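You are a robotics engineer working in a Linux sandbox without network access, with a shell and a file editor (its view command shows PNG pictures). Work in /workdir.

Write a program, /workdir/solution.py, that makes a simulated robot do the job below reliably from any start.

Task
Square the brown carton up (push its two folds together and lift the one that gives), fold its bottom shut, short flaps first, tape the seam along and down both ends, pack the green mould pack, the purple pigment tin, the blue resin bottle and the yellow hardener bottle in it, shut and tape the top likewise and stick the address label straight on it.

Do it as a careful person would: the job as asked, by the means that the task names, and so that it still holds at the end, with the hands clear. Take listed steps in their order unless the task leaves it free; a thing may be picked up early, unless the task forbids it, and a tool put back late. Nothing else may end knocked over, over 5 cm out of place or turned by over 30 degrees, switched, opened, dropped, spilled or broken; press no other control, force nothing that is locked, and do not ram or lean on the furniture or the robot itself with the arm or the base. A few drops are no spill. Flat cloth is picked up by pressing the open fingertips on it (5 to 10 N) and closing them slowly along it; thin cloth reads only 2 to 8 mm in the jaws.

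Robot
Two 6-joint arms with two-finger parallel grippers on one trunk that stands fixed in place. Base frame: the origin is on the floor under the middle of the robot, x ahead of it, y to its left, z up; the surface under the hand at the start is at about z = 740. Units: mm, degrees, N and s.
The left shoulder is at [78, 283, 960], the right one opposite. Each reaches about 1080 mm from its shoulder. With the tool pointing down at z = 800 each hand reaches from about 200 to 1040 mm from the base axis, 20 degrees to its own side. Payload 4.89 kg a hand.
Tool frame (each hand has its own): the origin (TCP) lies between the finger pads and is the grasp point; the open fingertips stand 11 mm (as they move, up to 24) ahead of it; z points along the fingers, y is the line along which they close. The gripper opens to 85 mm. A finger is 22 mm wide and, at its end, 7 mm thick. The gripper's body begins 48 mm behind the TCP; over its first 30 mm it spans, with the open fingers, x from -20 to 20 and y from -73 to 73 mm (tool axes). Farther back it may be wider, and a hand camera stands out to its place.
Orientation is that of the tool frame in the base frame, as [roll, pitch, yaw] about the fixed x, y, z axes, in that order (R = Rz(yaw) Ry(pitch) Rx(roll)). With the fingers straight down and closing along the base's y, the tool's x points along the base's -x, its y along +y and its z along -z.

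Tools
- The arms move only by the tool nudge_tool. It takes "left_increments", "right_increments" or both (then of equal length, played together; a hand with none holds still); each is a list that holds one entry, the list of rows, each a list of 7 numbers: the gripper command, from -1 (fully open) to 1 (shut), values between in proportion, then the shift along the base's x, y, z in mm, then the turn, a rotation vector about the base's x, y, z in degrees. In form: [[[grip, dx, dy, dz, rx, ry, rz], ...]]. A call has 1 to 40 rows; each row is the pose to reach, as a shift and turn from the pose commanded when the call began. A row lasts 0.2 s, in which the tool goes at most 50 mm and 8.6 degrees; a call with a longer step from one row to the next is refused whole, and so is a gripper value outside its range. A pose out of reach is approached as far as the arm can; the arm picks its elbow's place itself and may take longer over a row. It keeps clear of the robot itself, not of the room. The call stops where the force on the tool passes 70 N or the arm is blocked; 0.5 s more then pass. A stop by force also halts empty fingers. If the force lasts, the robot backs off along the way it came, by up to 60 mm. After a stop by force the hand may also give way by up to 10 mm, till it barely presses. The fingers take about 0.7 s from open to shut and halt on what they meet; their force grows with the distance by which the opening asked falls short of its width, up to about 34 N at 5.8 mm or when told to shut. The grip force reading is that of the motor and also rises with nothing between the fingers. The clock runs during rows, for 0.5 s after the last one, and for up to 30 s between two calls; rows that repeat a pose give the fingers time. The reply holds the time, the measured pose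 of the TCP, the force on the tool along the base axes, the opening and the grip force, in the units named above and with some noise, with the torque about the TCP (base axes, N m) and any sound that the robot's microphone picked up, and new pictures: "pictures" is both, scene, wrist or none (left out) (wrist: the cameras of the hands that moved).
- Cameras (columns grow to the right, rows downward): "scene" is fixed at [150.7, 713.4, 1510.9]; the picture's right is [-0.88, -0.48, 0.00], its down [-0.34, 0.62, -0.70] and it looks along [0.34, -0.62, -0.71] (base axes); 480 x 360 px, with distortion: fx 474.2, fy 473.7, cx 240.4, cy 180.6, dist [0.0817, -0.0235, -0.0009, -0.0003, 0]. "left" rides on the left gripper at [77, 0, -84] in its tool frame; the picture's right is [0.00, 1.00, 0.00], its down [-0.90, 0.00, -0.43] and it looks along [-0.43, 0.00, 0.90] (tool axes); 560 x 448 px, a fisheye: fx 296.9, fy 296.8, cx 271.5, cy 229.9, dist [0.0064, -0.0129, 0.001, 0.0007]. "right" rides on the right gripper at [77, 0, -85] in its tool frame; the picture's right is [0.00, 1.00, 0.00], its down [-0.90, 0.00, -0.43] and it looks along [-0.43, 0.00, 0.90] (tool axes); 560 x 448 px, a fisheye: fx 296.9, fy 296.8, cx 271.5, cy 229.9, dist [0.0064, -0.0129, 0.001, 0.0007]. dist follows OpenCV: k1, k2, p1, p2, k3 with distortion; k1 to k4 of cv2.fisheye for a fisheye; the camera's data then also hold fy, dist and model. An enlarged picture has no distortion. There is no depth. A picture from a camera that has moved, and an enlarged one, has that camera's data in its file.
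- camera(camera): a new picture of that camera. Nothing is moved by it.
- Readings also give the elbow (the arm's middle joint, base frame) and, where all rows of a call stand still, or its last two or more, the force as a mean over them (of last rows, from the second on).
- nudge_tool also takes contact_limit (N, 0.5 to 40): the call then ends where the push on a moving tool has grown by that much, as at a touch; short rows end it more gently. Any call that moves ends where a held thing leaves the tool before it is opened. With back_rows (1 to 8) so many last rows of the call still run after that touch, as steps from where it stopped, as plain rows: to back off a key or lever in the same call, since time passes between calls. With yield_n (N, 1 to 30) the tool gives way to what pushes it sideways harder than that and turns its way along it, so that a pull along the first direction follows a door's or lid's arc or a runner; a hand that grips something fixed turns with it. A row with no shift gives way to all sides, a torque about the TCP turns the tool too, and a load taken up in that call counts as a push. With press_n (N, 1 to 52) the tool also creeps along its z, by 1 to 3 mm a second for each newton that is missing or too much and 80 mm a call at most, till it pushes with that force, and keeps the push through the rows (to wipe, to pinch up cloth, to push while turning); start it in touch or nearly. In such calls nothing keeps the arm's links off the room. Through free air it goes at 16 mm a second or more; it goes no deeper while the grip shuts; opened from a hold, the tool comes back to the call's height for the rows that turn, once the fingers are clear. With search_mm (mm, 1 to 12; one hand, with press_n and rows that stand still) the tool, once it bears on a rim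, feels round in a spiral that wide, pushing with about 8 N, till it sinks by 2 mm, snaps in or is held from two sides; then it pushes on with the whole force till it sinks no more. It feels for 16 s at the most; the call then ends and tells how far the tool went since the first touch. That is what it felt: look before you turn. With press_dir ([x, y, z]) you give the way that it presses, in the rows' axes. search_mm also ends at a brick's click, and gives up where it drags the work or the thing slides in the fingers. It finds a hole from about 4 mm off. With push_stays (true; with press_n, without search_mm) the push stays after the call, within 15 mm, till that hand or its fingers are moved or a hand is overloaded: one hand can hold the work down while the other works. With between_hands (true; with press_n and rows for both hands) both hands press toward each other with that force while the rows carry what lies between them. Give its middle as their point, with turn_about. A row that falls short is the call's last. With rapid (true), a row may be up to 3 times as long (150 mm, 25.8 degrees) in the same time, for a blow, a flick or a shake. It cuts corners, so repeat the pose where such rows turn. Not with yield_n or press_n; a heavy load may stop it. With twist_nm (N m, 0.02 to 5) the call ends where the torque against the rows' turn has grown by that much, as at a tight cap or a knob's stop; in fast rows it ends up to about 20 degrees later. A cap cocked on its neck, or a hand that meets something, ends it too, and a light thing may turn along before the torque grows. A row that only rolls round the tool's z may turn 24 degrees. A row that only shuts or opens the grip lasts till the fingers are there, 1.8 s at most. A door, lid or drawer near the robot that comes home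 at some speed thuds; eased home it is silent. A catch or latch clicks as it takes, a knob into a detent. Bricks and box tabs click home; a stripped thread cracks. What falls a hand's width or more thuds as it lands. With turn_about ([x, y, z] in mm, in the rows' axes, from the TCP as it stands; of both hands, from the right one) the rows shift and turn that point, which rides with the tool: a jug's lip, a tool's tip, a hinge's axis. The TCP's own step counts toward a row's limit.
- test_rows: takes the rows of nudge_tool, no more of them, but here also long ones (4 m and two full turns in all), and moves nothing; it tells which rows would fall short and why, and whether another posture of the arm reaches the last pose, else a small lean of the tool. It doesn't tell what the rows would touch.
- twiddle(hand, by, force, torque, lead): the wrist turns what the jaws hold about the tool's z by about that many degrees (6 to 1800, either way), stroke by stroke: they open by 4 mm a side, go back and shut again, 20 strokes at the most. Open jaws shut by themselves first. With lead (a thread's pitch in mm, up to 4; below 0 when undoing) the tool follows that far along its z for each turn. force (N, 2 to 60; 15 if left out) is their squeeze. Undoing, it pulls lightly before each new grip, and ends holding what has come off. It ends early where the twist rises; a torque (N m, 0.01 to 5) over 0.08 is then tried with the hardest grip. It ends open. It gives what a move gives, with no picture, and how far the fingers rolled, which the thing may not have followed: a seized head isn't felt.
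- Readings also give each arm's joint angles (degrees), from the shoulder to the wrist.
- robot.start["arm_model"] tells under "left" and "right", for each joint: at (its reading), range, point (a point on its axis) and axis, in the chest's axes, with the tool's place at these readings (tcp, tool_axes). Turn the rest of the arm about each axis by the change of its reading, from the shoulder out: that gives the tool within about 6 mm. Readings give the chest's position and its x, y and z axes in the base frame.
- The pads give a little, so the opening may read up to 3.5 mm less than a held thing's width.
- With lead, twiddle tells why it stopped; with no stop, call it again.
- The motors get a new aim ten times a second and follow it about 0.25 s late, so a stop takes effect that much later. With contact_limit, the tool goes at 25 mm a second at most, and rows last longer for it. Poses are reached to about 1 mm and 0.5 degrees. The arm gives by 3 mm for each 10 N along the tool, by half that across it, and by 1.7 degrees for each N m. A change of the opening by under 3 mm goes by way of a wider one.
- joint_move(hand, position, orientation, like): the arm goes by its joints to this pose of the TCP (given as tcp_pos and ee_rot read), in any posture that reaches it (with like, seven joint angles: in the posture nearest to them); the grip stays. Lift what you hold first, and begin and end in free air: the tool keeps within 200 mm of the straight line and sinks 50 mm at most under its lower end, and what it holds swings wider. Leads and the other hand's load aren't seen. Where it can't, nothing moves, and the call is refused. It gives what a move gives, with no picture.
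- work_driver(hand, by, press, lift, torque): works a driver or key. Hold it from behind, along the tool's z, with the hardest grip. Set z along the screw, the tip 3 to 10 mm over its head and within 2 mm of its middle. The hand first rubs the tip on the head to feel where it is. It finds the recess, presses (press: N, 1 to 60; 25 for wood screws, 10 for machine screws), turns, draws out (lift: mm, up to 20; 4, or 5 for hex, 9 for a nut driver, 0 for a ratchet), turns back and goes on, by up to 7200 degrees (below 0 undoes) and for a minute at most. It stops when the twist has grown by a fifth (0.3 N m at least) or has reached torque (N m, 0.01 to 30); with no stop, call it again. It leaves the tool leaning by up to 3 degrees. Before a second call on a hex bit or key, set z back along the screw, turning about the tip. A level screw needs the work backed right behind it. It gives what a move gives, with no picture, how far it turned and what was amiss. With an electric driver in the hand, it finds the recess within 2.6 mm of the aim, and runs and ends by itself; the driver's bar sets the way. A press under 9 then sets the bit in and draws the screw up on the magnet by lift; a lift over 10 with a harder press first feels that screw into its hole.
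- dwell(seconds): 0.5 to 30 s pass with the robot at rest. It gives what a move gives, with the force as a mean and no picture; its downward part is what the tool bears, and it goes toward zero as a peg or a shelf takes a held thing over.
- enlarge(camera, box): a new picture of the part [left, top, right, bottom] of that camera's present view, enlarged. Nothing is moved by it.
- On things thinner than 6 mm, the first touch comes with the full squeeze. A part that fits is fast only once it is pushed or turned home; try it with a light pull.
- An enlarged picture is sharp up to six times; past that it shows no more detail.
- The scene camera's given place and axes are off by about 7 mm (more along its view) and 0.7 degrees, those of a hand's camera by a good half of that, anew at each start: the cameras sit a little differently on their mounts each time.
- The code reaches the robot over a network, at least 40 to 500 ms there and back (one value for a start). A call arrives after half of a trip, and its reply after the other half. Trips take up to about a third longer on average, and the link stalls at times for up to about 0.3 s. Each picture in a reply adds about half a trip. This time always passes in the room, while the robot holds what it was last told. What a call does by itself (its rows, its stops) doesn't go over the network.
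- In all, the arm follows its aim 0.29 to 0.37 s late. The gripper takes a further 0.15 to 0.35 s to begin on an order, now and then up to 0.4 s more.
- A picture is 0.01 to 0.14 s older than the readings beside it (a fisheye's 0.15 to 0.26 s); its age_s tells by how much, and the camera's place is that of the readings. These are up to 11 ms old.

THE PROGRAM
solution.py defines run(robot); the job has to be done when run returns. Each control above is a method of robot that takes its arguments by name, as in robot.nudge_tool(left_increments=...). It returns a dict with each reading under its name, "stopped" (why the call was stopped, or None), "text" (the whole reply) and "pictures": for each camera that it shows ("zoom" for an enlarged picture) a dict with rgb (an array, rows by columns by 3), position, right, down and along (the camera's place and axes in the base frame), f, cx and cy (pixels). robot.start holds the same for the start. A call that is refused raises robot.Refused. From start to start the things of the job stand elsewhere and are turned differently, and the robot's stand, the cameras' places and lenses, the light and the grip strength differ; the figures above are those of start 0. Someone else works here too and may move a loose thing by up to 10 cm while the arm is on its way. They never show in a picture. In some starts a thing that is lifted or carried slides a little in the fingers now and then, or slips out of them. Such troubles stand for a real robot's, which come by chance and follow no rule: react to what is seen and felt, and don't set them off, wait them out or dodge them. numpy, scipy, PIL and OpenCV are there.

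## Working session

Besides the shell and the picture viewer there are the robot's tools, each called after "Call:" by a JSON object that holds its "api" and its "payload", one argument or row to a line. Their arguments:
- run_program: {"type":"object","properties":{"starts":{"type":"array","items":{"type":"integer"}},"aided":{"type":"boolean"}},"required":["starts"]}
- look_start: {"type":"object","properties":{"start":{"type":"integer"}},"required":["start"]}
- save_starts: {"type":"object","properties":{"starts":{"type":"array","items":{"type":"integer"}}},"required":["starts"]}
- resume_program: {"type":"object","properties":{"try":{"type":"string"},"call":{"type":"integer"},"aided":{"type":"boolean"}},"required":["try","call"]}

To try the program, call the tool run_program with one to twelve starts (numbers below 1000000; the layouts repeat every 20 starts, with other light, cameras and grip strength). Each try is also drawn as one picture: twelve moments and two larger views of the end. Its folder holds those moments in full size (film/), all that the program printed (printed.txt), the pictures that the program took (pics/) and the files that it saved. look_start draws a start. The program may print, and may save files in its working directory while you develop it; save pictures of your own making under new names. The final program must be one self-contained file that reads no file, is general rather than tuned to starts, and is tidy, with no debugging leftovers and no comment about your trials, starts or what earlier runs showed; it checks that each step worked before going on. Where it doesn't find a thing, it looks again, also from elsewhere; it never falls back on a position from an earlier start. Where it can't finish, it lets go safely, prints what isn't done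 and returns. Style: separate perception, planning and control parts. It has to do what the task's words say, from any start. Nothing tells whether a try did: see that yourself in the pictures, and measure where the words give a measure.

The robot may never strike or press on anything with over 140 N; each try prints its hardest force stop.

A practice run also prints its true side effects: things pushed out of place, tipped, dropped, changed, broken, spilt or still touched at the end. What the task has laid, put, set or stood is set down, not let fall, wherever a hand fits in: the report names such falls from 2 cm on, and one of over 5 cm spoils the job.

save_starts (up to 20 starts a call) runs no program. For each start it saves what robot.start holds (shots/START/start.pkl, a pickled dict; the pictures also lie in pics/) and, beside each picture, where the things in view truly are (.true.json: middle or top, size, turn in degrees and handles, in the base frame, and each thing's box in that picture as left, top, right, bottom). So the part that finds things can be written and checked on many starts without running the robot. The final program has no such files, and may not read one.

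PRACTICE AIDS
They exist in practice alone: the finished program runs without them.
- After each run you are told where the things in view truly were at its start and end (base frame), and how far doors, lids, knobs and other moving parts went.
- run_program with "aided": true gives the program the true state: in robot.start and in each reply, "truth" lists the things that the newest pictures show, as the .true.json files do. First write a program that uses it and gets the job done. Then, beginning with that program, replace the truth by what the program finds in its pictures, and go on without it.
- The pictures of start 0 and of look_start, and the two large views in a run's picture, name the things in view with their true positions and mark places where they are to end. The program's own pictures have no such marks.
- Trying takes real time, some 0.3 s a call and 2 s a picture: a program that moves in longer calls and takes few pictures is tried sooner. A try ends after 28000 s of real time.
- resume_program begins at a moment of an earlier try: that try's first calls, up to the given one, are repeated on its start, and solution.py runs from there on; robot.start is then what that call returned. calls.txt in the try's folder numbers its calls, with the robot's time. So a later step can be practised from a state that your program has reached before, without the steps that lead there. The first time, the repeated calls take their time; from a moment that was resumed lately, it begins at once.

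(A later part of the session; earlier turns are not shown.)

```bash
cd /workdir; sed -n 480,730p work.py
```

```text
    def make_room_for_squaring(self):
        """Slides the flat carton to where both hands can work on it."""
        for enough in (8, 5, 3, 1):
            place = plan_flat_place(self.bench, enough)
            if max(place.apart(self.bench.flat)) < 1:
                break
            self.drag(place)

    def start_opening(self, motion):
        """Squeezes the folds and begins to lift one. Returns the squeeze that remains: a flat that opens gives way."""
        arms = self.arms
        if arms.follow(motion["down"], speed=100) or arms.follow({hand: path[:1] for hand, path in motion["squeeze"].items()}, contact_limit=8):
            return 0.0
        for stage, speed in (("squeeze", 25), ("open", 40)):
            if arms.follow(motion[stage], speed=speed, hold=2):
                return np.inf
        return norm((arms.force("left") - arms.force("right"))[:2]) / 2

    def square(self):
        arms, bench, height = self.arms, self.bench, 0.0
        for _ in range(5):
            self.make_room_for_squaring()
            motion = self.approach("carton", lambda obstacles: plan_squaring(bench.flat, obstacles, height))
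            squeeze, known = self.start_opening(motion), bench.flat
            if 2.5 < squeeze < 11:
                break
            arms.move({hand: [arms.aim[hand].toward(path[-1], 0.8), path[-1], path[0]] for hand, path in motion["down"].items()}, speed=50)
            self.lookout.locate("carton")
            height += 0 if norm(bench.flat.p - known.p) > 40 else 2 if squeeze > 3 else -1.5
        else:
            raise Failed("the flat carton does not open")
        arms.move(motion["rise"], speed=70, spin=20)
        arms.move(motion["hand_over"], speed=150)
        arms.move(motion["over"], speed=50)
        arms.follow({motion.lifter: motion["press"][motion.lifter]}, speed=25, contact_limit=8)
        arms.wait(4)
        arms.move(motion["back"], speed=70)
        bench.carton = squared(bench.flat)

        def find(pictures):
            carton, score = find_skew(pictures, bench.carton)
            return carton if score >= CARTON_SEEN else None

        bench.carton = self.lookout.search(bench.carton.frame.p, find, "squared carton")
        require(abs(bench.carton.skew) < 12, "the carton does not stay square")

    def carry(self, goal):
        """Takes the carton between both hands and sets it down in a new pose."""
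        arms, bench = self.arms, self.bench
        motion = self.approach("carton", lambda obstacles: plan_carry(bench.carton, goal, obstacles))
        arms.move(motion["near"])
        arms.move(motion["squeeze"], speed=40, hold=3)
        axis = unit(arms.aim["left"].p - arms.aim["right"].p)
        for _ in range(4):
            missing = 12 - dot(arms.force("left") - arms.force("right"), axis) / 2
            if abs(missing) < 3.5:
                break
            arms.move({hand: [arms.aim[hand] - SIDE[hand] * np.clip(0.25 * missing, -2, 2) * axis] for hand in HANDS}, hold=3)
        require(abs(missing) < 6, "the hands get no hold on the carton")
        nips = {hand: path[0].inverse() @ arms.aim[hand] for hand, path in motion["squeeze"].items()}
        stop = arms.follow({hand: [pose @ nips[hand] for pose in path] for hand, path in motion["carry"].items()}, speed=120, spin=28, hold=1)
        arms.follow({hand: [pose - (250 if stop else 11) * Z] for hand, pose in arms.aim.items()}, speed=15, contact_limit=2.5)
        axis = unit(arms.aim["left"].p - arms.aim["right"].p)
        arms.move({hand: [pose + 20 * SIDE[hand] * axis] for hand, pose in arms.aim.items()}, speed=60)
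        require(not stop, f"the carton met something ({stop})")
        arms.move(motion["away"])
        bench.carton = goal
        self.lookout.locate("carton")

    def carry_through(self, planner):
        series = sparing(lambda *without: planner(self.bench.carton, self.bench.obstacles("carton", *without)))
        require(series.margin > 0, "there is no room to turn the carton")
        self.clear(series)
        for motion in series:
            self.carry(motion.goal)

    def stand_up(self):
        self.carry_through(lambda carton, obstacles: plan_standing_up(carton, self.bottom_spot, obstacles))
        self.bench.carton = self.bench.carton.forward()
        self.busy.pop()

    def turn_over(self):
        self.carry_through(lambda carton, obstacles: plan_turning_over(carton, self.top_spot, obstacles))
        self.bench.carton = self.bench.carton.reversed().forward()
        self.busy = Series([splaying(self.bench.carton)])

    def fold(self, kind, force):
        """Folds a pair of flaps in, with some force at most. Returns the angles to which they spring back."""
        arms, bench = self.arms, self.bench
        motion = self.approach("carton", lambda obstacles: plan_folding(bench.carton, kind, obstacles))
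        arms.move(motion["beside"])
        jammed = arms.follow(motion["fold"], speed=50, **({"contact_limit": force} if kind == LONG else {}))
        if not jammed:
            arms.follow(motion["crease"], speed=25, contact_limit=force)
            arms.wait(10)
            start = np.argmin([norm(pose.p - arms.aim["left"].p) for pose in motion["back"]["left"]])
            arms.move({hand: path[start:] for hand, path in motion["back"].items()}, speed=70)
        arms.move(motion["away"])
        return self.lookout.inspect(bench.carton.with_flaps(kind, 86 if kind == SHORT else 10 if jammed else 40).upper, (kind, kind + 2))

    def shut(self):
        """Folds the short flaps and then the long ones; harder if they do not stay."""
        for short, long in ((6, 14), (12, 24), (16, 34)):
            if self.bench.carton.upper[LONG::2].max() < 15 and self.fold(SHORT, short).min() < 78 and short < 16:
                continue
            if self.fold(LONG, long).min() >= 27:
                return
        raise Failed("the flaps do not stay folded")

    def splay(self):
        arms, bench = self.arms, self.bench
        motion = self.approach("carton", lambda obstacles: roomiest([splaying(bench.carton)], obstacles))
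        arms.move(motion["inside"])
        arms.move(motion["bend"], speed=50, hold=4)
        for name in ("back", "clear", "away"):
            arms.move(motion[name], speed=100)
        require(self.lookout.inspect(SPLAYED, (1, 3)).max() < -30, "the long flaps do not stay open")

    # ---------------------------------------------------------------- taping

    def lift_gun(self, pick):
        arms = self.arms
        arms.take("right", carried(USUAL_GRIP.inverse(), GUN_BALLS))
        self.bench.taken.add("gun")
        arms.move({"right": [*pivoting(pick, (10, 20, 30, 40)), pick.grip + 200 * Z + 30 * pick.gun.R[:, 0]]}, speed=80, hold=2)

    def gun_grip(self):
        grip = find_grip(self.lookout.snap(["right"])[0], self.arms.pose("right"))
        require(grip is not None, "the gun does not sit right in the hand")
        self.arms.loads["right"] = carried(grip.inverse(), GUN_BALLS)
        return grip

    def return_gun(self, pick):
        arms, bench = self.arms, self.bench
        self.go_to(Motion({"right": 22}, arms.loads, down={"right": [pick.grip + 170 * Z, pick.grip]}))
        droop = (pick.gun @ self.gun_grip()).apart(pick.grip)[1]
        way = pivoting(pick, np.linspace(droop + 3, 0, 4))
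        arms.move({"right": [way[0] + 20 * Z]}, speed=100)
        arms.move({"right": way}, speed=50, hold=2)
        arms.release("right", 60)
        arms.shift("right", 130 * Z)
        bench.taken.remove("gun")
        bench.gun = pick.gun

    def hold_down(self, hold):
        for pose, opening in hold[1:]:
            self.arms.move({"left": [pose]}, speed=50, openings={"left": opening}, hold=3 * (pose is hold[-1][0]))
        self.arms.press("left", 12)

    def lay_strip(self):
        """Runs one strip of tape up the far end, along the seam and down the near end."""
        arms, bench, route, grip = self.arms, self.bench, tape_route(), self.gun_grip()
        first, middle, last = self.approach("carton", lambda obstacles: plan_taping(bench.carton, grip, obstacles))
        roller = Roller(arms, bench.carton, grip)
        self.hold_down(first.hold)
        bench.carton = bench.carton.changed(upper=SHUT)
        arms.move({"right": [roller.pose(*route["near"][1])]})
        roller.run_over(route["up"])
        roller.roll(route["corner"])
        roller.run_over(route["held"])
        arms.shift("left", 60 * Z)
        arms.travel({"left": plan_rest("left", arms.aim["left"], middle, bench.obstacles())}, bench.obstacles())
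        roller.run_over(route["free"])
        arms.travel({"left": last.hold[3][0] + 40 * Z}, bench.obstacles(), {"left": 44})
        arms.settle(["left"])
        self.hold_down(last.hold[-3:])
        roller.roll(route["edge"] + route["hop"])
        roller.run_over(route["down"])
        roller.cut(route["cut"])
        arms.move({"right": [roller.pose(*station) for station in route["off"]]}, speed=60)
        arms.shift("left", 70 * Z)

    def find_dropped_gun(self):
        arms, bench = self.arms, self.bench
        gun = arms.aim["right"] @ USUAL_GRIP.inverse()
        bench.gun = on_table(*gun.p[:2], gun.yaw, TABLE + GUN_HEIGHT)
        arms.let_go()
        bench.taken.remove("gun")
        self.lookout.locate("gun")

    def tape(self):
        """Takes the gun, lays a strip and puts the gun back; again if the strip is not whole or the gun slips."""
        bench, home, laid = self.bench, None, False
        for _ in range(4):
            self.clear(sparing(lambda *without: plan_taping(bench.carton, USUAL_GRIP, bench.obstacles("carton", "gun", *without))))
            pick = self.grasp("gun", lambda obstacles: plan_gun_pick(bench.gun, obstacles), 22)
            home = home or pick
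            try:
                self.lift_gun(pick)
                if not laid:
                    self.lay_strip()
                    laid = True
                self.return_gun(home)
            except Lost:
                self.find_dropped_gun()
                continue
            laid = self.lookout.taped() > 0.8
            if laid:
                return
        raise Failed("the tape does not stick all along")

    # ---------------------------------------------------------------- the label

    def label(self):
        arms, bench = self.arms, self.bench
        peel = self.approach("label", lambda obstacles: plan_peeling(bench.label, obstacles))
        arms.move(peel["near"])
        arms.move(peel["pinch"], speed=50, hold=1)
        arms.grip("right", 0)
        arms.take("right", np.array([(y, 0, z, 12) for y in (-16, 16) for z in (35, 60, 85, 105)], float))
        bench.taken.add("label")
        arms.move(peel["draw"], speed=25)
        arms.move(peel["up"], speed=120)
        self.lookout.snap(["right"])
        lay = plan_labelling(bench.carton, peel.roll, bench.obstacles("carton"))
        self.go_to(lay)
        self.lookout.snap(HANDS)
        arms.move(lay["lay"], speed=40, hold=1)
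        arms.move({"left": lay["press"]["left"]})
        arms.touch("left", -20 * Z, 6)
        arms.release("right", 16)
        arms.move({"right": lay["out"]["right"]}, speed=30)
        arms.shift("left", 30 * Z)
        arms.travel({"right": Frame((450, -330, 1100), DOWN)}, bench.obstacles())
        for x in (-33, 0, 33):
            arms.move({"left": [lay.dab(x, 25), lay.dab(x, 8)]})
            arms.touch("left", -20 * Z, 6)
            arms.shift("left", 25 * Z)
        arms.shift("left", 50 * Z)
        label = self.lookout.search(lay.place.p, lambda pictures: find_stuck_label(pictures, lay.place), "label on the carton")
        require(abs(wrap(label.yaw - lay.place.yaw, 180)) < 8, "the label is crooked")


def run(robot):
    job = Job(robot)
    steps = job.steps()
    for k, (name, step) in enumerate(steps):
        try:
            step()
        except (Failed, robot.Refused) as trouble:
            print(f"Stopped because {trouble}. Not done: {'; '.join(name for name, _ in steps[k:])}.")
            break
    with contextlib.suppress(Failed, robot.Refused):
        job.arms.let_go()
```

```bash
cd /workdir; sed -n 1,360p plan.py
```

```text
from base import *

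# ================================================================ planning: room for the arms

ROOMY, TIGHT = 20.0, 6.0


def densify(paths, step, angle):
    """Waypoints of one or both hands, filled in evenly and in step."""
    dense = {hand: [path[0]] for hand, path in paths.items()}
    for k in range(1, len(next(iter(paths.values())))):
        count = max(max(d / step, a / angle) for d, a in (path[k - 1].apart(path[k]) for path in paths.values()))
        count = max(1, int(np.ceil(count - 1e-6)))
        for hand, path in paths.items():
            dense[hand] += [path[k - 1].toward(path[k], i / count) for i in range(1, count)] + [path[k]]
    return dense


class Motion:
    """Waypoints of one or both hands in named stages, with the jaws' openings and what the hands carry."""

    def __init__(self, openings, loads=None, **stages):
        self.openings, self.loads, self.stages = openings, loads or {}, stages
        self.paths = {hand: [pose for stage in stages.values() for pose in stage[hand]] for hand in openings}
        self.start = {hand: path[0] for hand, path in self.paths.items()}
        self.freight = np.zeros((0, 4))

    def __getitem__(self, stage):
        return self.stages[stage]

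    def sweeps(self):
        dense = densify(self.paths, 40, 15)
        return {hand: Sweep(hand, path, self.openings[hand], self.loads.get(hand)) for hand, path in dense.items()}

    def ease(self):
        between = [ball_gap(a.balls, b.balls) for a, b in itertools.combinations(self.sweeps.values(), 2)]
        return 2 * min([sweep.ease() for sweep in self.sweeps.values()] + between)

    @property
    def balls(self):
        return np.vstack([sweep.links(3).reshape(-1, 4) for sweep in self.sweeps.values()] + [self.freight])

    def room(self, obstacles):
        return balls_to(self.balls, obstacles, min(self.ease, 45)) if self.ease > 0 else self.ease


def roomiest(motions, obstacles, enough=ROOMY):
    motion, room = best_of(motions, lambda motion: motion.room(obstacles), enough)
    motion.margin = room
    return motion


class Series(list):
    """Motions that follow one another."""

    @property
    def margin(self):
        return min(motion.margin for motion in self)

    @property
    def balls(self):
        return np.vstack([motion.balls for motion in self])

    @property
    def start(self):
        return self[0].start

    @property
    def openings(self):
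        return self[0].openings


def sparing(planner):
    """A plan that keeps clear of the goods if there is room for one, else one that takes no notice of them.

    A planner's arguments name the things that it may disregard."""
    plan = planner()
    return plan if plan.margin >= 12 else max(plan, planner(*GOODS), key=lambda option: option.margin)


def thin_out(paths, step=47.0, angle=8.3):
    """Resamples paths evenly, leaving out their start."""
    count = len(next(iter(paths.values())))
    lengths = [max(max(d / step, a / angle) for d, a in (path[k].apart(path[k + 1]) for path in paths.values())) for k in range(count - 1)]
    marks = np.concatenate([[0], np.cumsum(np.maximum(lengths, 1e-6))])
    places = np.interp(np.linspace(0, marks[-1], int(marks[-1]) + 2), marks, np.arange(count)).clip(0, count - 1 - 1e-9)[1:]
    return {hand: [path[int(s)].toward(path[int(s) + 1], s % 1) for s in places] for hand, path in paths.items()}


def joint_line(hand, start, end):
    """Poses along a straight line in joint space."""
    q0, q1 = (joints_for(hand, pose.p, pose.R) for pose in (start, end))
    p, R, _ = arm_at(hand, q0 + (q1 - q0) * np.linspace(0, 1, 13)[1:-1, None])
    return [start, *map(Frame, p, R), end]


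def straight_line(hand, start, end):
    return [start.toward(end, part) for part in np.linspace(0, 1, 13)]


def plan_travel(starts, goals, openings, loads, obstacles):
    """A way through free air; a hand without a goal stands still. Returns None if there is none."""
    def motion(paths):
        count = len(next(iter(paths.values())))
        return Motion(openings, loads, way={hand: paths.get(hand, [starts[hand]] * count) for hand in HANDS})

    first, last = (motion({hand: [poses[hand]] for hand in goals}) for poses in (starts, goals))
    if last.ease <= 0:
        return None
    wanted = min(32.0, first.room(obstacles), last.room(obstacles)) - 2
    rises = ((0, 0), (60, 60), (0, 120), (120, 0), (140, 140), (0, 240), (240, 0), (240, 240))
    ways = (motion({hand: [starts[hand], *line(hand, starts[hand] + rise * Z, goal + fall * Z), goal] for hand, goal in goals.items()})
            for rise, fall in rises for line in (straight_line, joint_line))
    way = roomiest(ways, obstacles, wanted)
    return thin_out({hand: way.paths[hand] for hand in goals}) if way.margin >= min(wanted, 10.0) else None


def plan_trip(starts, goals, openings, loads, obstacles):
    """Ways that bring hands to their goals: both at once, or else in turn, or else by way of poses at the sides."""
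    wide = {hand: Frame((420, 620 * SIDE[hand], 1100), DOWN) for hand in HANDS}
    trips = [[goals]] + [[{hand: goals[hand]} for hand in order] for order in itertools.permutations(goals) if len(goals) > 1]
    trips += [[{hand: wide[hand]}, {OTHER[hand]: goals[OTHER[hand]]}, {hand: goals.get(hand, wide[hand])}] for hand in HANDS if OTHER[hand] in goals]
    for trip in trips + [[wide, goals]]:
        ways, poses = [], dict(starts)
        for leg in trip:
            ways.append(plan_travel(poses, leg, openings, loads, obstacles))
            poses.update(leg)
            if ways[-1] is None:
                break
        else:
            return ways
    raise Failed("there is no free way for the hands")


def plan_rest(hand, present, busy, obstacles):
    """A pose in which a hand is out of the way of the other's motions; its present one if that will do."""
    def room(pose):
        sweep = Sweep(hand, [pose], 85)
        return min(sweep.gap(obstacles) + 50, ball_gap(sweep.balls, busy.balls[None]))

    poses = [Frame((x, y * SIDE[hand], 1100), DOWN) for x, y in ((480, 330), (450, 480), (420, 620), (330, 760), (150, 860))]
    return best_of([present, *poses], room, 90)[0]


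def viewpoint(eye, target, facing, above=8):
    """Tool pose that puts the hand's camera at `eye`, with the target a little above the picture's middle.

    `facing` is the heading from the camera toward the fingers."""
    along, ahead = unit(target - eye), level(facing)
    right = unit(np.cross(ahead + Z * dot(ahead, along), along))
    return Frame(eye, np.column_stack([right, np.cross(along, right), along]) @ rx(-above)) @ EYE.inverse()


def plan_survey(shift):
    """Poses from which the two hands look over the whole bench."""
    stations = (((330, 270, 1230), (520, 200), 0), ((560, 420, 1220), (600, 130), -70), ((680, 300, 1230), (560, 180), -130),
                ((620, 400, 1180), (620, 250), -20), ((470, 50, 1160), (470, 50), -20), ((420, 330, 1160), (760, 220), 10))

    def pose(hand, eye, target, facing):
        mirror = vec(1, SIDE[hand], 1)
        return viewpoint((eye + shift) * mirror, vec(*target, TABLE) * mirror, facing * SIDE[hand])

    return [{"left": pose("left", *stations[i]), "right": pose("right", *stations[j])} for i, j in enumerate((0, 1, 2, 4, 3, 5))]


def plan_look(hand, target, bearing, obstacles, reaches=(230, 170, 110), rise=290):
    """A pose from which a hand looks down on a point, from about a bearing."""
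    def pose(bearing, reach, twist):
        return viewpoint(target + reach * level(bearing) + rise * Z, target, bearing + 180 + twist)

    return roomiest((Motion({hand: 85}, view={hand: [pose(bearing + off, reach, twist)]})
                     for reach in reaches for off in (0, 12, -12, 25, -25) for twist in (0, 30, -30)), obstacles, 40).start[hand]


def plan_end_looks(carton, obstacles):
    """Poses from which the left hand sees the carton's far end and the right hand its near end."""
    return {hand: plan_look(hand, carton.wall(wall) @ (25 * Z), carton.wall(wall).yaw + 20, obstacles, (140, 115, 90), 200)
            for hand, wall in zip(HANDS, (0, 2))}


# ================================================================ planning: making up the carton


SLIDE = 125.0  # how far the carton slides toward the lifting hand as it opens


def squaring(flat, holder, lifter, height):
    """One hand backs the fold that stays down, the other squeezes the rising fold and lifts it past upright."""
    def hold(y, z, tilt=8):
        return flat @ fingertip(vec(0, STAYING_FOLD + y, z + 0.6), rz(90) @ leaning(tilt), 40, -1)

    def lift(y, z):
        return flat @ fingertip(vec(0, RISING_FOLD + y, z + 0.6 + height * np.interp(z, (20, 60), (1, 0))), rz(90) @ leaning(-8), 40, 1)

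    def arc(angle, radius, lead=0):
        return lift(130 - SLIDE * (1 - cos(min(angle, 90))) - radius * cos(angle) + lead, 4 + radius * sin(angle))

    def backing(angle, squeeze):
        tilt = np.interp(angle, (55, 107), (8, 42))
        z = 0.6 + 22 * sin(tilt) + np.interp(angle, (60, 100), (0, 4))
        wall = (z - 4) / np.tan(np.radians(angle)) if angle > 65 else 0
        return hold(1 - SLIDE * (1 - cos(min(angle, 90))) - squeeze + np.interp(angle, (60, 90), (0, 2)) - wall, z, tilt)

    def rising(steps):
        return {holder: [backing(*step) for step in steps],
                lifter: [arc(angle, np.interp(angle, (30, 70, 90, 107), (134, 132, 130, 129)), squeeze) for angle, squeeze in steps]}

    last, out = backing(107, 0), flat.R[:, 1]
    aside = Frame(last.p + 130 * out + 220 * Z, hold(0, 0, 25).R)
    motion = Motion({holder: 40, lifter: 40},
                    down={holder: [hold(9, 100), hold(9, 14)], lifter: [lift(-9, 100), lift(-9, 14)]},
                    squeeze={holder: [hold(y, 3.6) for y in (9, 1, -11)], lifter: [lift(y, 8) for y in (-9, -1, 11)]},
                    open=rising([(8, 11), (14, 10), (20, 7), (30, 3)]),
                    rise=rising([(40, 1)] + [(angle, 0) for angle in (50, 60, 70, 80, 90, 99, 107)]),
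                    hand_over={holder: [last, last + 7 * out + 14 * Z, last + 30 * out + 70 * Z, aside], lifter: [arc(110, 128, 1)] * 4},
                    over={holder: [aside] * 3, lifter: [arc(116, 129, 4), arc(123, 130, 8), arc(129, 131, 10)]},
                    press={holder: [aside], lifter: [arc(142, 131, 10)]},
                    back={holder: [aside] * 6, lifter: [arc(125, 131, 8), arc(115, 132, 6), arc(105, 133, 4), arc(95, 135, 2), arc(88, 150), arc(88, 190)]})
    motion.holder, motion.lifter, motion.freight = holder, lifter, squared(flat).hull().balls(4) + (0, 0, 0, -4)
    return motion


def plan_squaring(flat, obstacles, height=0.0):
    """`height` raises the place at which the lifting fingers meet their fold."""
    return roomiest((squaring(flat, hand, OTHER[hand], height) for hand in HANDS), obstacles)


def squared(flat):
    """The carton as it lies after squaring, described from its bottom."""
    return Carton(flat @ Frame((0, 78 - SLIDE, HALF[LONG] + BOARD), ry(-90) @ rz(90)))


def plan_drag(flat, goal, obstacles):
    """The open fingertips of one hand press on the flat carton and slide it."""
    places = [flat.toward(goal, part) for part in (0.25, 0.5, 0.75, 1)]

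    def dragging(hand, yaw):
        grip = fingertip(vec(0, 0, 9), rz(yaw) @ DOWN, 85)
        motion = Motion({hand: 85}, down={hand: [flat @ grip + 110 * Z, flat @ grip + 12 * Z]},
                        slide={hand: [place @ grip for place in places]}, up={hand: [goal @ grip + 110 * Z]})
        motion.hand, motion.freight = hand, np.vstack([flat_block(place).balls(2) for place in places[1:]])
        return motion

    return roomiest((dragging(hand, yaw) for hand in HANDS for yaw in (0, 90, -90)), obstacles)


def plan_flat_place(bench, enough=8):
    """The flat carton's place if it can be squared and taken up there, or else the nearest such place to which it can slide."""
    obstacles, rim = bench.obstacles("carton", *GOODS), flat_block(Frame()).balls(2)
    least_gap = min(balls_to(carried(bench.flat, rim), obstacles) - 1, 10)

    def room(goal):
        if min(balls_to(carried(bench.flat.toward(goal, part), rim), obstacles) for part in (0.3, 0.6, 1)) < least_gap:
            return -np.inf
        margin = plan_squaring(goal, obstacles).margin
        if margin < TIGHT or not bench.supports(goal @ patch((-60, 60), (-150, 150), 0)):
            return min(margin, 0)
        return min(margin, plan_carry(squared(goal), squared(goal), obstacles).margin)

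    if room(bench.flat) >= enough:
        return bench.flat
    moves = itertools.product(range(-90, 91, 15), range(-90, 91, 15), (0, -12, 12, -24, 24))
    moves = sorted(moves, key=lambda move: np.hypot(*move[:2]) + 3 * abs(move[2]))
    return best_of((moved(bench.flat, move) for move in moves[:400]), room, 18)[0]


class Carry:
    """Both hands squeeze a pair of walls, the left one `wall`, and carry the carton to a new pose."""

    def __init__(self, start, goal, wall, pitch, tilt):
        self.start, self.goal, self.grip = start, goal, Frame(start.frame.p, rz(start.wall(wall).yaw - 90))
        self.end = goal.frame @ start.frame.inverse() @ self.grip
        self.yaw = wrap(heading(self.end.R[:, 1]) - heading(self.grip.R[:, 1]))
        self.roll = rotvec(self.grip.R.T @ rz(-self.yaw) @ self.end.R)[1]
        self.sides = {hand: Frame(R=ry(pitch - self.roll / 2) @ rz(90 * SIDE[hand])) for hand in HANDS}
        self.touch = fingertip(X * (HALF[wall % 2] + BOARD), leaning(tilt), 60, -1)

    def hands(self, *steps):
        """The hands' poses for poses of the carton, each with the gap to its walls."""
        return {hand: [pose @ side @ (self.touch + gap * X) for pose, gap in steps] for hand, side in self.sides.items()}

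    def room_at_ends(self, obstacles):
        sweeps = [Sweep(hand, path, 60) for hand, path in self.hands((self.grip, 16), (self.end, 16)).items()]
        return min(min(2 * sweep.ease(), sweep.gap(obstacles)) for sweep in sweeps)

    def motion(self, height):
        grip, end, hands = self.grip, self.end, self.hands
        hull = self.start.hull()
        hull = Block(grip.inverse() @ hull.frame, 2 * hull.half)
        corners, balls = hull.corners(), hull.balls(6)

        def aloft(part):
            R = rz(self.yaw * part) @ grip.R @ ry(self.roll * part)
            return Frame((*(grip.p + (end.p - grip.p) * part)[:2], max(height, TABLE + 14 - (corners @ R[2]).min())), R)

        flight = [aloft(part) for part in np.linspace(0, 1, 10)] + [end + 6 * Z]
        motion = Motion({hand: 60 for hand in HANDS}, near=hands((grip + 90 * Z, 35), (grip, 16)), squeeze=hands((grip, -3.5)),
                        carry=hands(*((pose, -3.5) for pose in flight)), off=hands((end, 16)), away=hands((end + 110 * Z, 40)))
        motion.freight, motion.goal = np.vstack([carried(pose, balls) for pose in flight[::2]]), self.goal
        return motion


def plan_carry(start, goal, obstacles):
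    """The best carry by a pair of walls that are upright at both its ends."""
    walls = [k for k in range(4) if max(abs(carton.wall(k).R[2, 0]) for carton in (start, goal)) < 0.5 and start.wall(k).R[1, 0] > -0.5]
    walls.sort(key=lambda k: -start.wall(k).R[1, 0] - goal.wall(k).R[1, 0])
    carries = [Carry(start, goal, wall, pitch, tilt) for tilt in (25, 35) for wall in walls for pitch in (10, 0, 20, -8, -15, -22, 30)]
    rooms = [min(carry.room_at_ends(obstacles), ROOMY + 5) for carry in carries]
    best = None
    for room, carry in sorted(zip(rooms, carries), key=lambda option: -option[0]):
        if best and (best.margin >= min(room - 1, ROOMY) or room < 0):
            break
        motion = roomiest(map(carry.motion, (0, 900, 955) if room > 0 else (0,)), obstacles, min(room - 1, ROOMY))
        best = motion if best is None or motion.margin > best.margin else best
    return best


def plan_carries(start, routes, obstacles):
    """The carries along the best of several series of places."""
    def carries(route):
        series = Series()
        for before, after in zip([start, *route], route):
            series.append(plan_carry(before, after, obstacles))
            if series.margin < 0:
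                break
        return series

    return best_of(map(carries, routes), lambda series: series.margin, 15)[0]


def plan_standing_up(tube, spot, obstacles):
    """The carries by which the squared carton comes to stand bottom up at the work spot."""
    def standing(place, yaw):
        return Carton(on_table(*place[:2], yaw)).set_down()

    def lying(place, yaw):
        return tube.changed(frame=Frame((*place[:2], tube.frame.p[2]), rz(yaw - tube.frame.yaw) @ tube.frame.R))

    side, here = np.sign(sin(tube.frame.yaw)), tube.frame.p
    ends = [standing(spot.p, spot.yaw + half) for half in (0, 180)]
    middles = [(place, side * 90 + yaw) for place in (spot.p, (spot.p + here) / 2, here) for yaw in (0, -20, 20)]
    routes = [[end] for end in ends if abs(wrap(end.frame.yaw - tube.frame.yaw)) < 35]
    routes += [[standing(*middle), end] for middle in middles for end in ends if abs(wrap(middle[1] - tube.frame.yaw)) < 60]
    routes += [[standing(place, yaw), standing(place, yaw + 0.6 * wrap(end.frame.yaw - yaw)), end] for place, yaw in middles[::3] for end in ends]
    routes += [[lying(*middle), standing(*middle), end] for middle in middles[:3] for end in ends]
    return plan_carries(tube, routes, obstacles)


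def plan_turning_over(carton, spot, obstacles):
    """The two quarter turns that bring the carton's other end up at a spot."""
    start = on_table(*carton.frame.p[:2], carton.frame.yaw)

    def route(way, ahead):
        return [carton.changed(frame=start.toward(spot, part) @ Frame(X * shift, ry(180 * way * part))).set_down() for part, shift in ((0.5, ahead), (1, 0))]

    return plan_carries(carton, (route(way, ahead) for way in (1, -1) for ahead in (25, 0, 55, -30)), obstacles)
```

```bash
cd /workdir; sed -n 360,710p plan.py
```

```text
def flap_push(carton, wall, angle, reach, tilt, opening, gap=0):
    """Tool pose whose fingers bear on a flap's outer face, `reach` from its hinge."""
    R, out, along = leaning(tilt), vec(cos(angle), 0, sin(angle)), vec(-sin(angle), 0, cos(angle))
    hinge = Z * HINGE[wall % 2] + out * BOARD
    if angle < -tilt:
        return carton.wall(wall) @ fingertip(hinge + FLAP * along + (FLAP - reach) * R[:, 2] + gap * R[:, 0], R, opening, -1)
    return carton.wall(wall) @ fingertip(hinge + reach * along + out * (gap + 11 * abs(out @ R[:, 0])), R, opening)


def folding(carton, left):
    """Both hands fold a pair of flaps in, far enough to stay when they spring back."""
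    walls, short = {"left": left, "right": (left + 2) % 4}, left % 2 == SHORT
    opening, first = 14 if short else 60, min(carton.upper[list(walls.values())]) - 4

    def poses(angles, gap=0):
        return {hand: [flap_push(carton, wall, angle, 48 if short else np.interp(angle, (30, 84), (50, 40)),
                                 np.interp(angle, *(((60, 120), (15, 10)) if short else ((-40, 0), (42, 30)))), opening, gap)
                       for angle in angles] for hand, wall in walls.items()}

    def raised(stage, up, out):
        return {hand: [path[0] + up * Z + out * carton.wall(walls[hand]).R[:, 0]] for hand, path in stage.items()}

    middle, last, rest = (100, 160, 65) if short else (45, 93, 25)
    first = min(first, rest)
    beside = poses([first], 14)
    return Motion({hand: opening for hand in HANDS}, above=raised(beside, 70, 0 if short else 40), beside=beside,
                  fold=poses([*np.arange(first, middle, 14), middle]), crease=poses(np.linspace(middle, last, 6)[1:]),
                  back=poses(np.linspace(last, rest, 7)[1:]), away=raised(poses([rest]), 100, 40 if short else 70))


def plan_folding(carton, kind, obstacles):
    return roomiest((folding(carton, left) for left in ((0, 2) if kind == SHORT else (1,))), obstacles)


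def splaying(carton):
    """Both hands bend the long flaps outward, out of the way of the packing."""
    def poses(angles, gap=0, rise=0):
        def pose(angle):
            R, inward = leaning(15), vec(-cos(angle), 0, sin(angle))
            return fingertip(Z * (HINGE[LONG] + rise) + 48 * vec(sin(angle), 0, cos(angle)) + inward * (gap + 11 * abs(inward @ R[:, 0])), R, 60)
        return {hand: [carton.wall(wall) @ pose(angle) for angle in angles] for hand, wall in zip(HANDS, (1, 3))}

    return Motion({hand: 60 for hand in HANDS}, above=poses([0], 12, 50), inside=poses([0], 12), bend=poses([0, 15, 30, 45, 60, 75, 90, 100, 110]),
                  back=poses([90, 75, 60]), clear=poses([50], 10), away=poses([50], 10, 80))


# ================================================================ planning: taping

WALL_TILTS, CUT_TILTS = (-5, 58), (50, 44, 38, 33, 28)


def gun_pose(carton, x, z, tilt):
    """The gun with its roller on the seam's line, ready to roll toward -x."""
    R = rz(-90) @ ry(90) @ rz(tilt)
    return carton.frame @ Frame(vec(x, 0, z) - R @ ROLLER, R)


def tape_route():
    """Stations of the roller: x, z, the gun's tilt, the slope of the surface's normal from upright, the force."""
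    wall, top = END + ROLLER_RADIUS, TOP + ROLLER_RADIUS
    first, last = WALL_TILTS

    def along(xs):
        return [(x, top, np.interp(x, (-80, -40, 0, 40, 88), (last, 42, 25, 10, first)), 0, np.interp(x, (-80, -20), (5.5, 9))) for x in xs]

    return dict(near=[(wall + 30, 60, first, 90, 0), (wall + 15, -2, first, 90, 0)],
                up=[(wall, z, first, 90, 4.5) for z in (-2, 10, 22, 34)],
                corner=[(wall, TOP - 6, first, 90, 4.5)] + [(END + 12 * sin(a), TOP + 12 * cos(a), first, a, 4) for a in (90, 60, 30, 0)],
                held=along((88, 72, 56, 40)), free=along((24, 8, -8, -24, -42, -60, -78)), edge=along((-92,)),
                hop=[(x, z, last, 0, 0) for x, z in ((-104, top), (-112, 58), (-116, 46), (-116, 33))],
                down=[(-wall, z, last, -90, 5) for z in (33, 24, 15, 6, -3)],
                cut=[(-wall, -3, tilt, -90, 3.5) for tilt in CUT_TILTS],
                off=[(-wall - 30, -3, 45, -90, 0), (-wall - 40, 70, 45, -90, 0)])


def holding(carton, x, pitch, yaw):
    """The left hand's poses, with its openings, as it comes down on both long flaps and shuts them."""
    return [(carton.frame @ fingertip(vec(x, 0, z), ry(pitch) @ rz(yaw) @ DOWN, opening), opening)
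            for z, opening in ((135, 85), (85, 85), (78, 70), (68, 56), (58, 44), (49, 44))]


def plan_taping(carton, grip, obstacles):
    """The gun's motion, and the left hand's holds at the near and at the far end while it rolls."""
    route, loads = tape_route(), {"right": carried(grip.inverse(), GUN_BALLS)}

    def gun(*stages):
        return [gun_pose(carton, *station[:3]) @ grip for stage in stages for station in route[stage][::2] + route[stage][-1:]]

    def with_hold(path, x, pitch, yaw):
        hold = holding(carton, x, pitch, yaw)
        motion = Motion({"left": 70, "right": 22}, loads, roll={"left": [hold[0][0]] + [hold[-1][0]] * len(path), "right": path[:1] + path})
        motion.hold = hold
        return motion

    def best_hold(path, x, pitches):
        return roomiest((with_hold(path, x, pitch, yaw) for yaw in (0, 180) for pitch in pitches), obstacles)

    return Series([best_hold(gun("near", "up", "corner", "held"), -55, (-10, -20, 0)),
                   roomiest([Motion({"right": 22}, loads, roll={"right": gun("free")})], obstacles),
                   best_hold(gun("off", "cut", "down", "hop", "edge"), 60, (0, 10, -10))])


def plan_gun_pick(gun, obstacles):
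    """The right hand takes the handle with its camera toward the head; the jaws may turn the gun a little."""
    def picking(tilt, skew):
        grip = gun @ Frame(HANDLE, rz(skew) @ leaning(-tilt))
        motion = Motion({"right": 60}, down={"right": [grip + 130 * Z, grip + 45 * Z, grip]})
        motion.hand, motion.gun, motion.grip = "right", gun @ Frame(HANDLE, rz(skew)) - gun.R @ rz(skew) @ HANDLE, grip
        motion.freight = np.vstack([carried(motion.gun + rise * Z, GUN_BALLS) for rise in (0, 40)]) if skew else motion.freight
        return motion

    straight = roomiest((picking(tilt, 0) for tilt in (15, 22, 28, 8)), obstacles)
    if straight.ease >= TIGHT:
        return straight
    return roomiest((picking(tilt, skew) for skew in (0, -7, 7, -14, 14, -20, 20) for tilt in (15, 22, 28)), obstacles, 12)


def pivoting(pick, angles):
    """Tool poses that keep the pick's orientation while the gun pivots in the jaws with its head on the table."""
    tip = vec(141, -18, -GUN_HEIGHT)
    return [Frame(pick.gun @ (tip + ry(angle) @ (HANDLE - tip)), pick.grip.R) for angle in angles]


# ================================================================ planning: goods and label


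# Grips of the goods: the fingers' tilt from the item's axis, and the slope from upright along which they come near.
STANDING_GRIPS = ((3, 0), (20, 20), (-20, 20), (35, 35), (-35, 35), (40, 75), (-40, 75))
RAISING_GRIPS, LYING_GRIPS = ((50, 15), (-40, 15)), ((90, 0), (-90, 0), (70, 0), (110, 0))


def goods_grip(item, tilt):
    deeper = item.width * np.interp(abs(tilt), (35, 40, 90), (0, 0.125, 0.25))
    return fingertip(Z * (item.height - item.depth + 3), rz(90) @ leaning(-tilt), item.width) @ Frame(deeper * Z)


def picking(item, foot, hand, tilt, slope):
    """The way to an item that is to be taken or set down."""
    grip = goods_grip(item, tilt)
    pose = foot @ grip
    out = unit(-pose.R[:, 2] * (1, 1, 0))
    near = 45 * (out * sin(slope) + Z * cos(slope))
    far = near + (85 + 50 * (foot.p[2] > TABLE + 1)) * (out * sin(slope / 2) + Z * cos(slope / 2))
    motion = Motion({hand: item.width + 16}, down={hand: [pose + far, pose + near, pose]})
    motion.hand, motion.grip, motion.foot, motion.tilt, motion.slope = hand, grip, foot, tilt, slope
    motion.freight = np.vstack([item.balls(foot + shift) for shift in (near / 2, near, (near + far) / 2)])
    return motion


def plan_pick(item, foot, grips, obstacles, hands=HANDS):
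    def twist(option):
        pose = foot.turned(option[1]) @ goods_grip(item, 0)
        return abs(joints_for(option[0], pose.p, pose.R)[5]) + 400 * (option[0] == "left")

    options = sorted(itertools.product(hands, range(0, 360, 15 if stands(foot) and not item.square else 90)), key=twist)
    return roomiest((picking(item, foot.turned(yaw), hand, tilt, slope) for tilt, slope in grips for hand, yaw in options
                     if stands(foot) or foot.turned(yaw).R[2, 1] * np.sign(tilt) < -0.9), obstacles)


def plan_packing_pick(item, foot, obstacles):
    return plan_pick(item, foot, [(item.tilt, item.tilt - 3)], obstacles)


def plan_parking_pick(item, foot, obstacles, hands=HANDS):
    """Any grip of a standing item; of a lying one, if there is room, a grip in which it can be stood up."""
    pick = plan_pick(item, foot, STANDING_GRIPS if stands(foot) else RAISING_GRIPS, obstacles, hands)
    return pick if stands(foot) or pick.margin > 3 else plan_pick(item, foot, LYING_GRIPS, obstacles, hands)


def plan_put(item, bench, hand):
    """The way of a held item to the free place in the carton that is nearest to its own."""
    carton, obstacles = bench.carton, bench.obstacles()
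    packed = [other.block(foot) for other, foot in bench.goods.items() if other is not item and bench.inside(other)]
    swept = np.sqrt(FLAP ** 2 - (HINGE[SHORT] - FLOOR - item.height) ** 2) if not item.lean else 5
    limit = vec(HALF[SHORT] - swept, HALF[LONG] - 0.5) - item.width / 2

    def putting(x, y, yaw):
        lean = np.sign(x) * item.lean * (abs(x) > 30)
        edge = -np.sign(lean) * item.width / 2 * X
        feet = [carton.frame @ Frame(vec(x * part, y * part, FLOOR + z) + edge, ry(-lean)) @ Frame(-edge, rz(yaw))
                for z, part in ((185, 0.6), (88, 0.85), (0, 1))]
        motion = Motion({hand: item.width + 10}, down={hand: [foot @ goods_grip(item, item.tilt) for foot in feet]})
        motion.hand, motion.foot = hand, carton.frame @ Frame((x, y, FLOOR - 2), rz(yaw))
        return motion

    def room(motion):
        free = balls_to(item.balls(motion.foot), packed)
        return min(free, motion.room(obstacles) + 2) if free > 0 else free - 10

    steps = (0, -3, 3, -6, 6, *range(-132, 133, 12))
    places = sorted({tuple(np.clip(vec(x, y) + item.place, -limit, limit)) for x in steps for y in steps}, key=lambda place: norm(vec(*place) - item.place))
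    return best_of((putting(*place, yaw) for place in places for yaw in (0, 180)), room, 4, 40)[0]


def plan_parking(item, pick, bench, spot, busy):
    """The way down to a free place for an item, clear of some motions and good for taking it from there."""
    obstacles, low = bench.obstacles(item), busy.balls
    carton = upright(spot, SPLAYED)
    later, low = bench.obstacles(item, "carton") + [carton.hull()], low[low[:, 2] - low[:, 3] < TABLE + 140]
    here = (*item.middle(pick.foot)[:2], pick.foot.yaw)
    start = on_table(*here) if abs(pick.tilt) < 60 else item.lying(*here).turned(180 * (pick.tilt < 0))

    def room(place):
        block = item.block(place)
        if not bench.supports(block.corners()):
            return -np.inf
        free = min(0.5 * balls_to(low, [block]), balls_to(item.balls(place), obstacles + later[-1:]) - 15)
        if free > 3:
            free = min(free, picking(item, place, pick.hand, pick.tilt, pick.slope).room(obstacles))
        if free > 3 and stands(place):
            return min(free, picking(item, place, pick.hand, item.tilt, 0).room(later))
        return min(free, plan_pick(item, place, RAISING_GRIPS, obstacles).margin) if free > 3 else free

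    moves = itertools.product(range(-400, 401, 20), range(-400, 401, 20), (0, 90, -90, 180))
    moves = sorted(moves, key=lambda move: np.hypot(*move[:2]) + abs(move[2]))
    place, margin = best_of((moved(start, move) for move in moves), room, 18, 4000)
    require(margin > 3, f"there is no room to move the {item} aside")
    return picking(item, place, pick.hand, pick.tilt, pick.slope)


def pinching(slope, roll):
    """Fingers along +x and sloping down, closing across a sheet."""
    return ry(slope - 90) @ rz(roll) @ DOWN


PINCH = 13.0


def plan_peeling(label, obstacles):
    """The right hand pinches the label's free end and draws it off the feeder."""
    def peeling(slope, roll):
        pose = label @ fingertip(vec(PINCH - 50, 0, LABEL_HEIGHT - 1.5 + 10 * sin(slope)), pinching(slope, roll), 0)
        back = -label.R[:, 0]
        motion = Motion({"right": 30}, near={"right": [pose + 45 * back + 70 * Z, pose + 40 * back]}, pinch={"right": [pose]},
                        draw={"right": [pose + 65 * back + 6 * Z]}, up={"right": [pose + 75 * back + 130 * Z]})
        motion.roll = roll
        return motion

    return roomiest((peeling(slope, roll) for slope in (25, 30, 35, 40) for roll in (90, -90)), obstacles)


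def label_place(carton, side=-1):
    return carton.frame @ Frame((0, 33 * side, TOP))


def plan_labelling(carton, roll, obstacles):
    """The right hand lays the label down from its far end; the left one presses it on."""
    def labelling(side, slope, pitch, yaw):
        place, overhang = label_place(carton, side), LABEL_PART - PINCH

        def lay(x, z):
            return place @ fingertip(vec(x, 0, z) - overhang * vec(cos(slope), 0, -sin(slope)), pinching(slope, roll), 0)

        def dab(x, z):
            return place @ fingertip(vec(x, 0, z), ry(pitch) @ rz(yaw) @ DOWN, 20)

        arc = [lay(50 - 66 * cos(angle), 66 * sin(angle)) for angle in (46, 38, 25, 12, 4, 1)]
        out = arc[-1] + place.R @ vec(-26, 0, 4)
        aside = dab(60, 150) + place.R[:, 1] * 100
        motion = Motion({"left": 20, "right": 16}, lay={"left": [aside] * 7, "right": [lay(0, 110), *arc]},
                        press={"left": [dab(17, 70), dab(17, 8)], "right": arc[-1:] * 2},
                        out={"left": [dab(17, 0)] * 2, "right": [out, out + place.R @ vec(-20, 0, 60)]})
        motion.place, motion.dab = place, dab
        return motion

    return roomiest((labelling(side, slope, pitch, yaw) for side in (-1, 1) for slope in (32, 38)
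                     for pitch, yaw in ((10, 180), (0, 180), (10, 0), (20, 180))), obstacles)


# ================================================================ planning: the work spot


def bottom_up(spot, upper=OPEN):
    return Carton(spot, upper).set_down()


def upright(spot, upper=OPEN):
    return Carton(spot, upper, SHUT).set_down()


def closing_steps(bench, carton):
    """Planners for the motions that shut and tape the carton's upper end."""
    folded = carton.changed(upper=FOLDED).blocks()
    return [lambda *without: plan_taping(carton, USUAL_GRIP, bench.obstacles("carton", "gun", *without)),
            lambda *without: plan_gun_pick(bench.gun, bench.obstacles("carton", "gun", *without) + folded),
            lambda *without: plan_folding(carton, SHORT, bench.obstacles("carton", *without)),
            lambda *without: plan_folding(carton, LONG, bench.obstacles("carton", *without))]


def steps_before_packing(bench, bottom_spot, top_spot):
    return [lambda *without: plan_turning_over(bottom_up(bottom_spot, SHUT), top_spot, bench.obstacles("carton", *without)),
            lambda *without: roomiest([splaying(upright(top_spot))], bench.obstacles("carton", *without)),
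            *closing_steps(bench, bottom_up(bottom_spot))]


def steps_at_top_spot(bench, spot):
    return [*closing_steps(bench, upright(spot, SPLAYED)), *steps_before_packing(bench, spot, spot)[:2],
            lambda *without: plan_peeling(bench.label, bench.obstacles("carton", "label", *without) + upright(spot, SHUT).blocks()),
            lambda *without: plan_labelling(upright(spot), 90, bench.obstacles("carton", "label", *without))]


def plan_spot(bench, steps_at, wish):
    """A place on the table near a wished one that has room for some steps, and few goods in the way."""
    order, best = list(range(len(steps_at(wish)))), 0

    def room(spot):
        nonlocal best
        steps, margin = steps_at(spot), np.inf
        for k in list(order):
            margin = min(margin, steps[k](*GOODS).margin)
            if margin <= best + 0.5:
                order.insert(0, order.pop(order.index(k)))
                return -np.inf
        best = margin
        return margin

    def cost(spot):
        zone = Block(spot @ Frame(10 * X), (290, 290, 100), 40)
        crowd = sum(zone.distance(foot.p) < item.width / 2 for item, foot in bench.goods.items())
        return norm(spot.p - wish.p) + 2.5 * abs(spot.yaw - wish.yaw) + 60 * crowd

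    obstacles, outline = bench.obstacles("carton", *GOODS), Block(Frame((0, 0, 50)), (220, 170, 100)).balls(5)
    spots = [on_table(x, y, yaw) for x in range(390, 700, 25) for y in range(-95, 230, 25) for yaw in range(-45, 46, 15)]
    spots = (spot for spot in sorted(spots, key=cost)
             if bench.supports(spot @ patch((-100, 100), (-70, 70))) and balls_to(carried(spot, outline), obstacles) > 0)
    spot, margin = best_of(itertools.islice(spots, 400), room, 14, 200)
    require(margin > 2, "there is no room on the table to work on the carton")
    return spot


def plan_spots(bench):
    """Where the carton's bottom is shut, and where it is packed and its top is shut."""
    top_spot = plan_spot(bench, lambda spot: steps_at_top_spot(bench, spot), on_table(515, 30))
    return plan_spot(bench, lambda spot: steps_before_packing(bench, spot, top_spot), top_spot), top_spot


def plan_making_up(bench, flat, spot):
    """The motions that bring the flat carton to its place, square it and stand it on the work spot."""
    planners = [lambda *without: plan_squaring(flat, bench.obstacles("carton", *without)),
                lambda *without: plan_standing_up(squared(flat), spot, bench.obstacles("carton", *without))]
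    if flat is not bench.flat:
        planners.append(lambda *without: plan_drag(bench.flat, flat, bench.obstacles("carton", *without)))
    return Series(map(sparing, planners))
```

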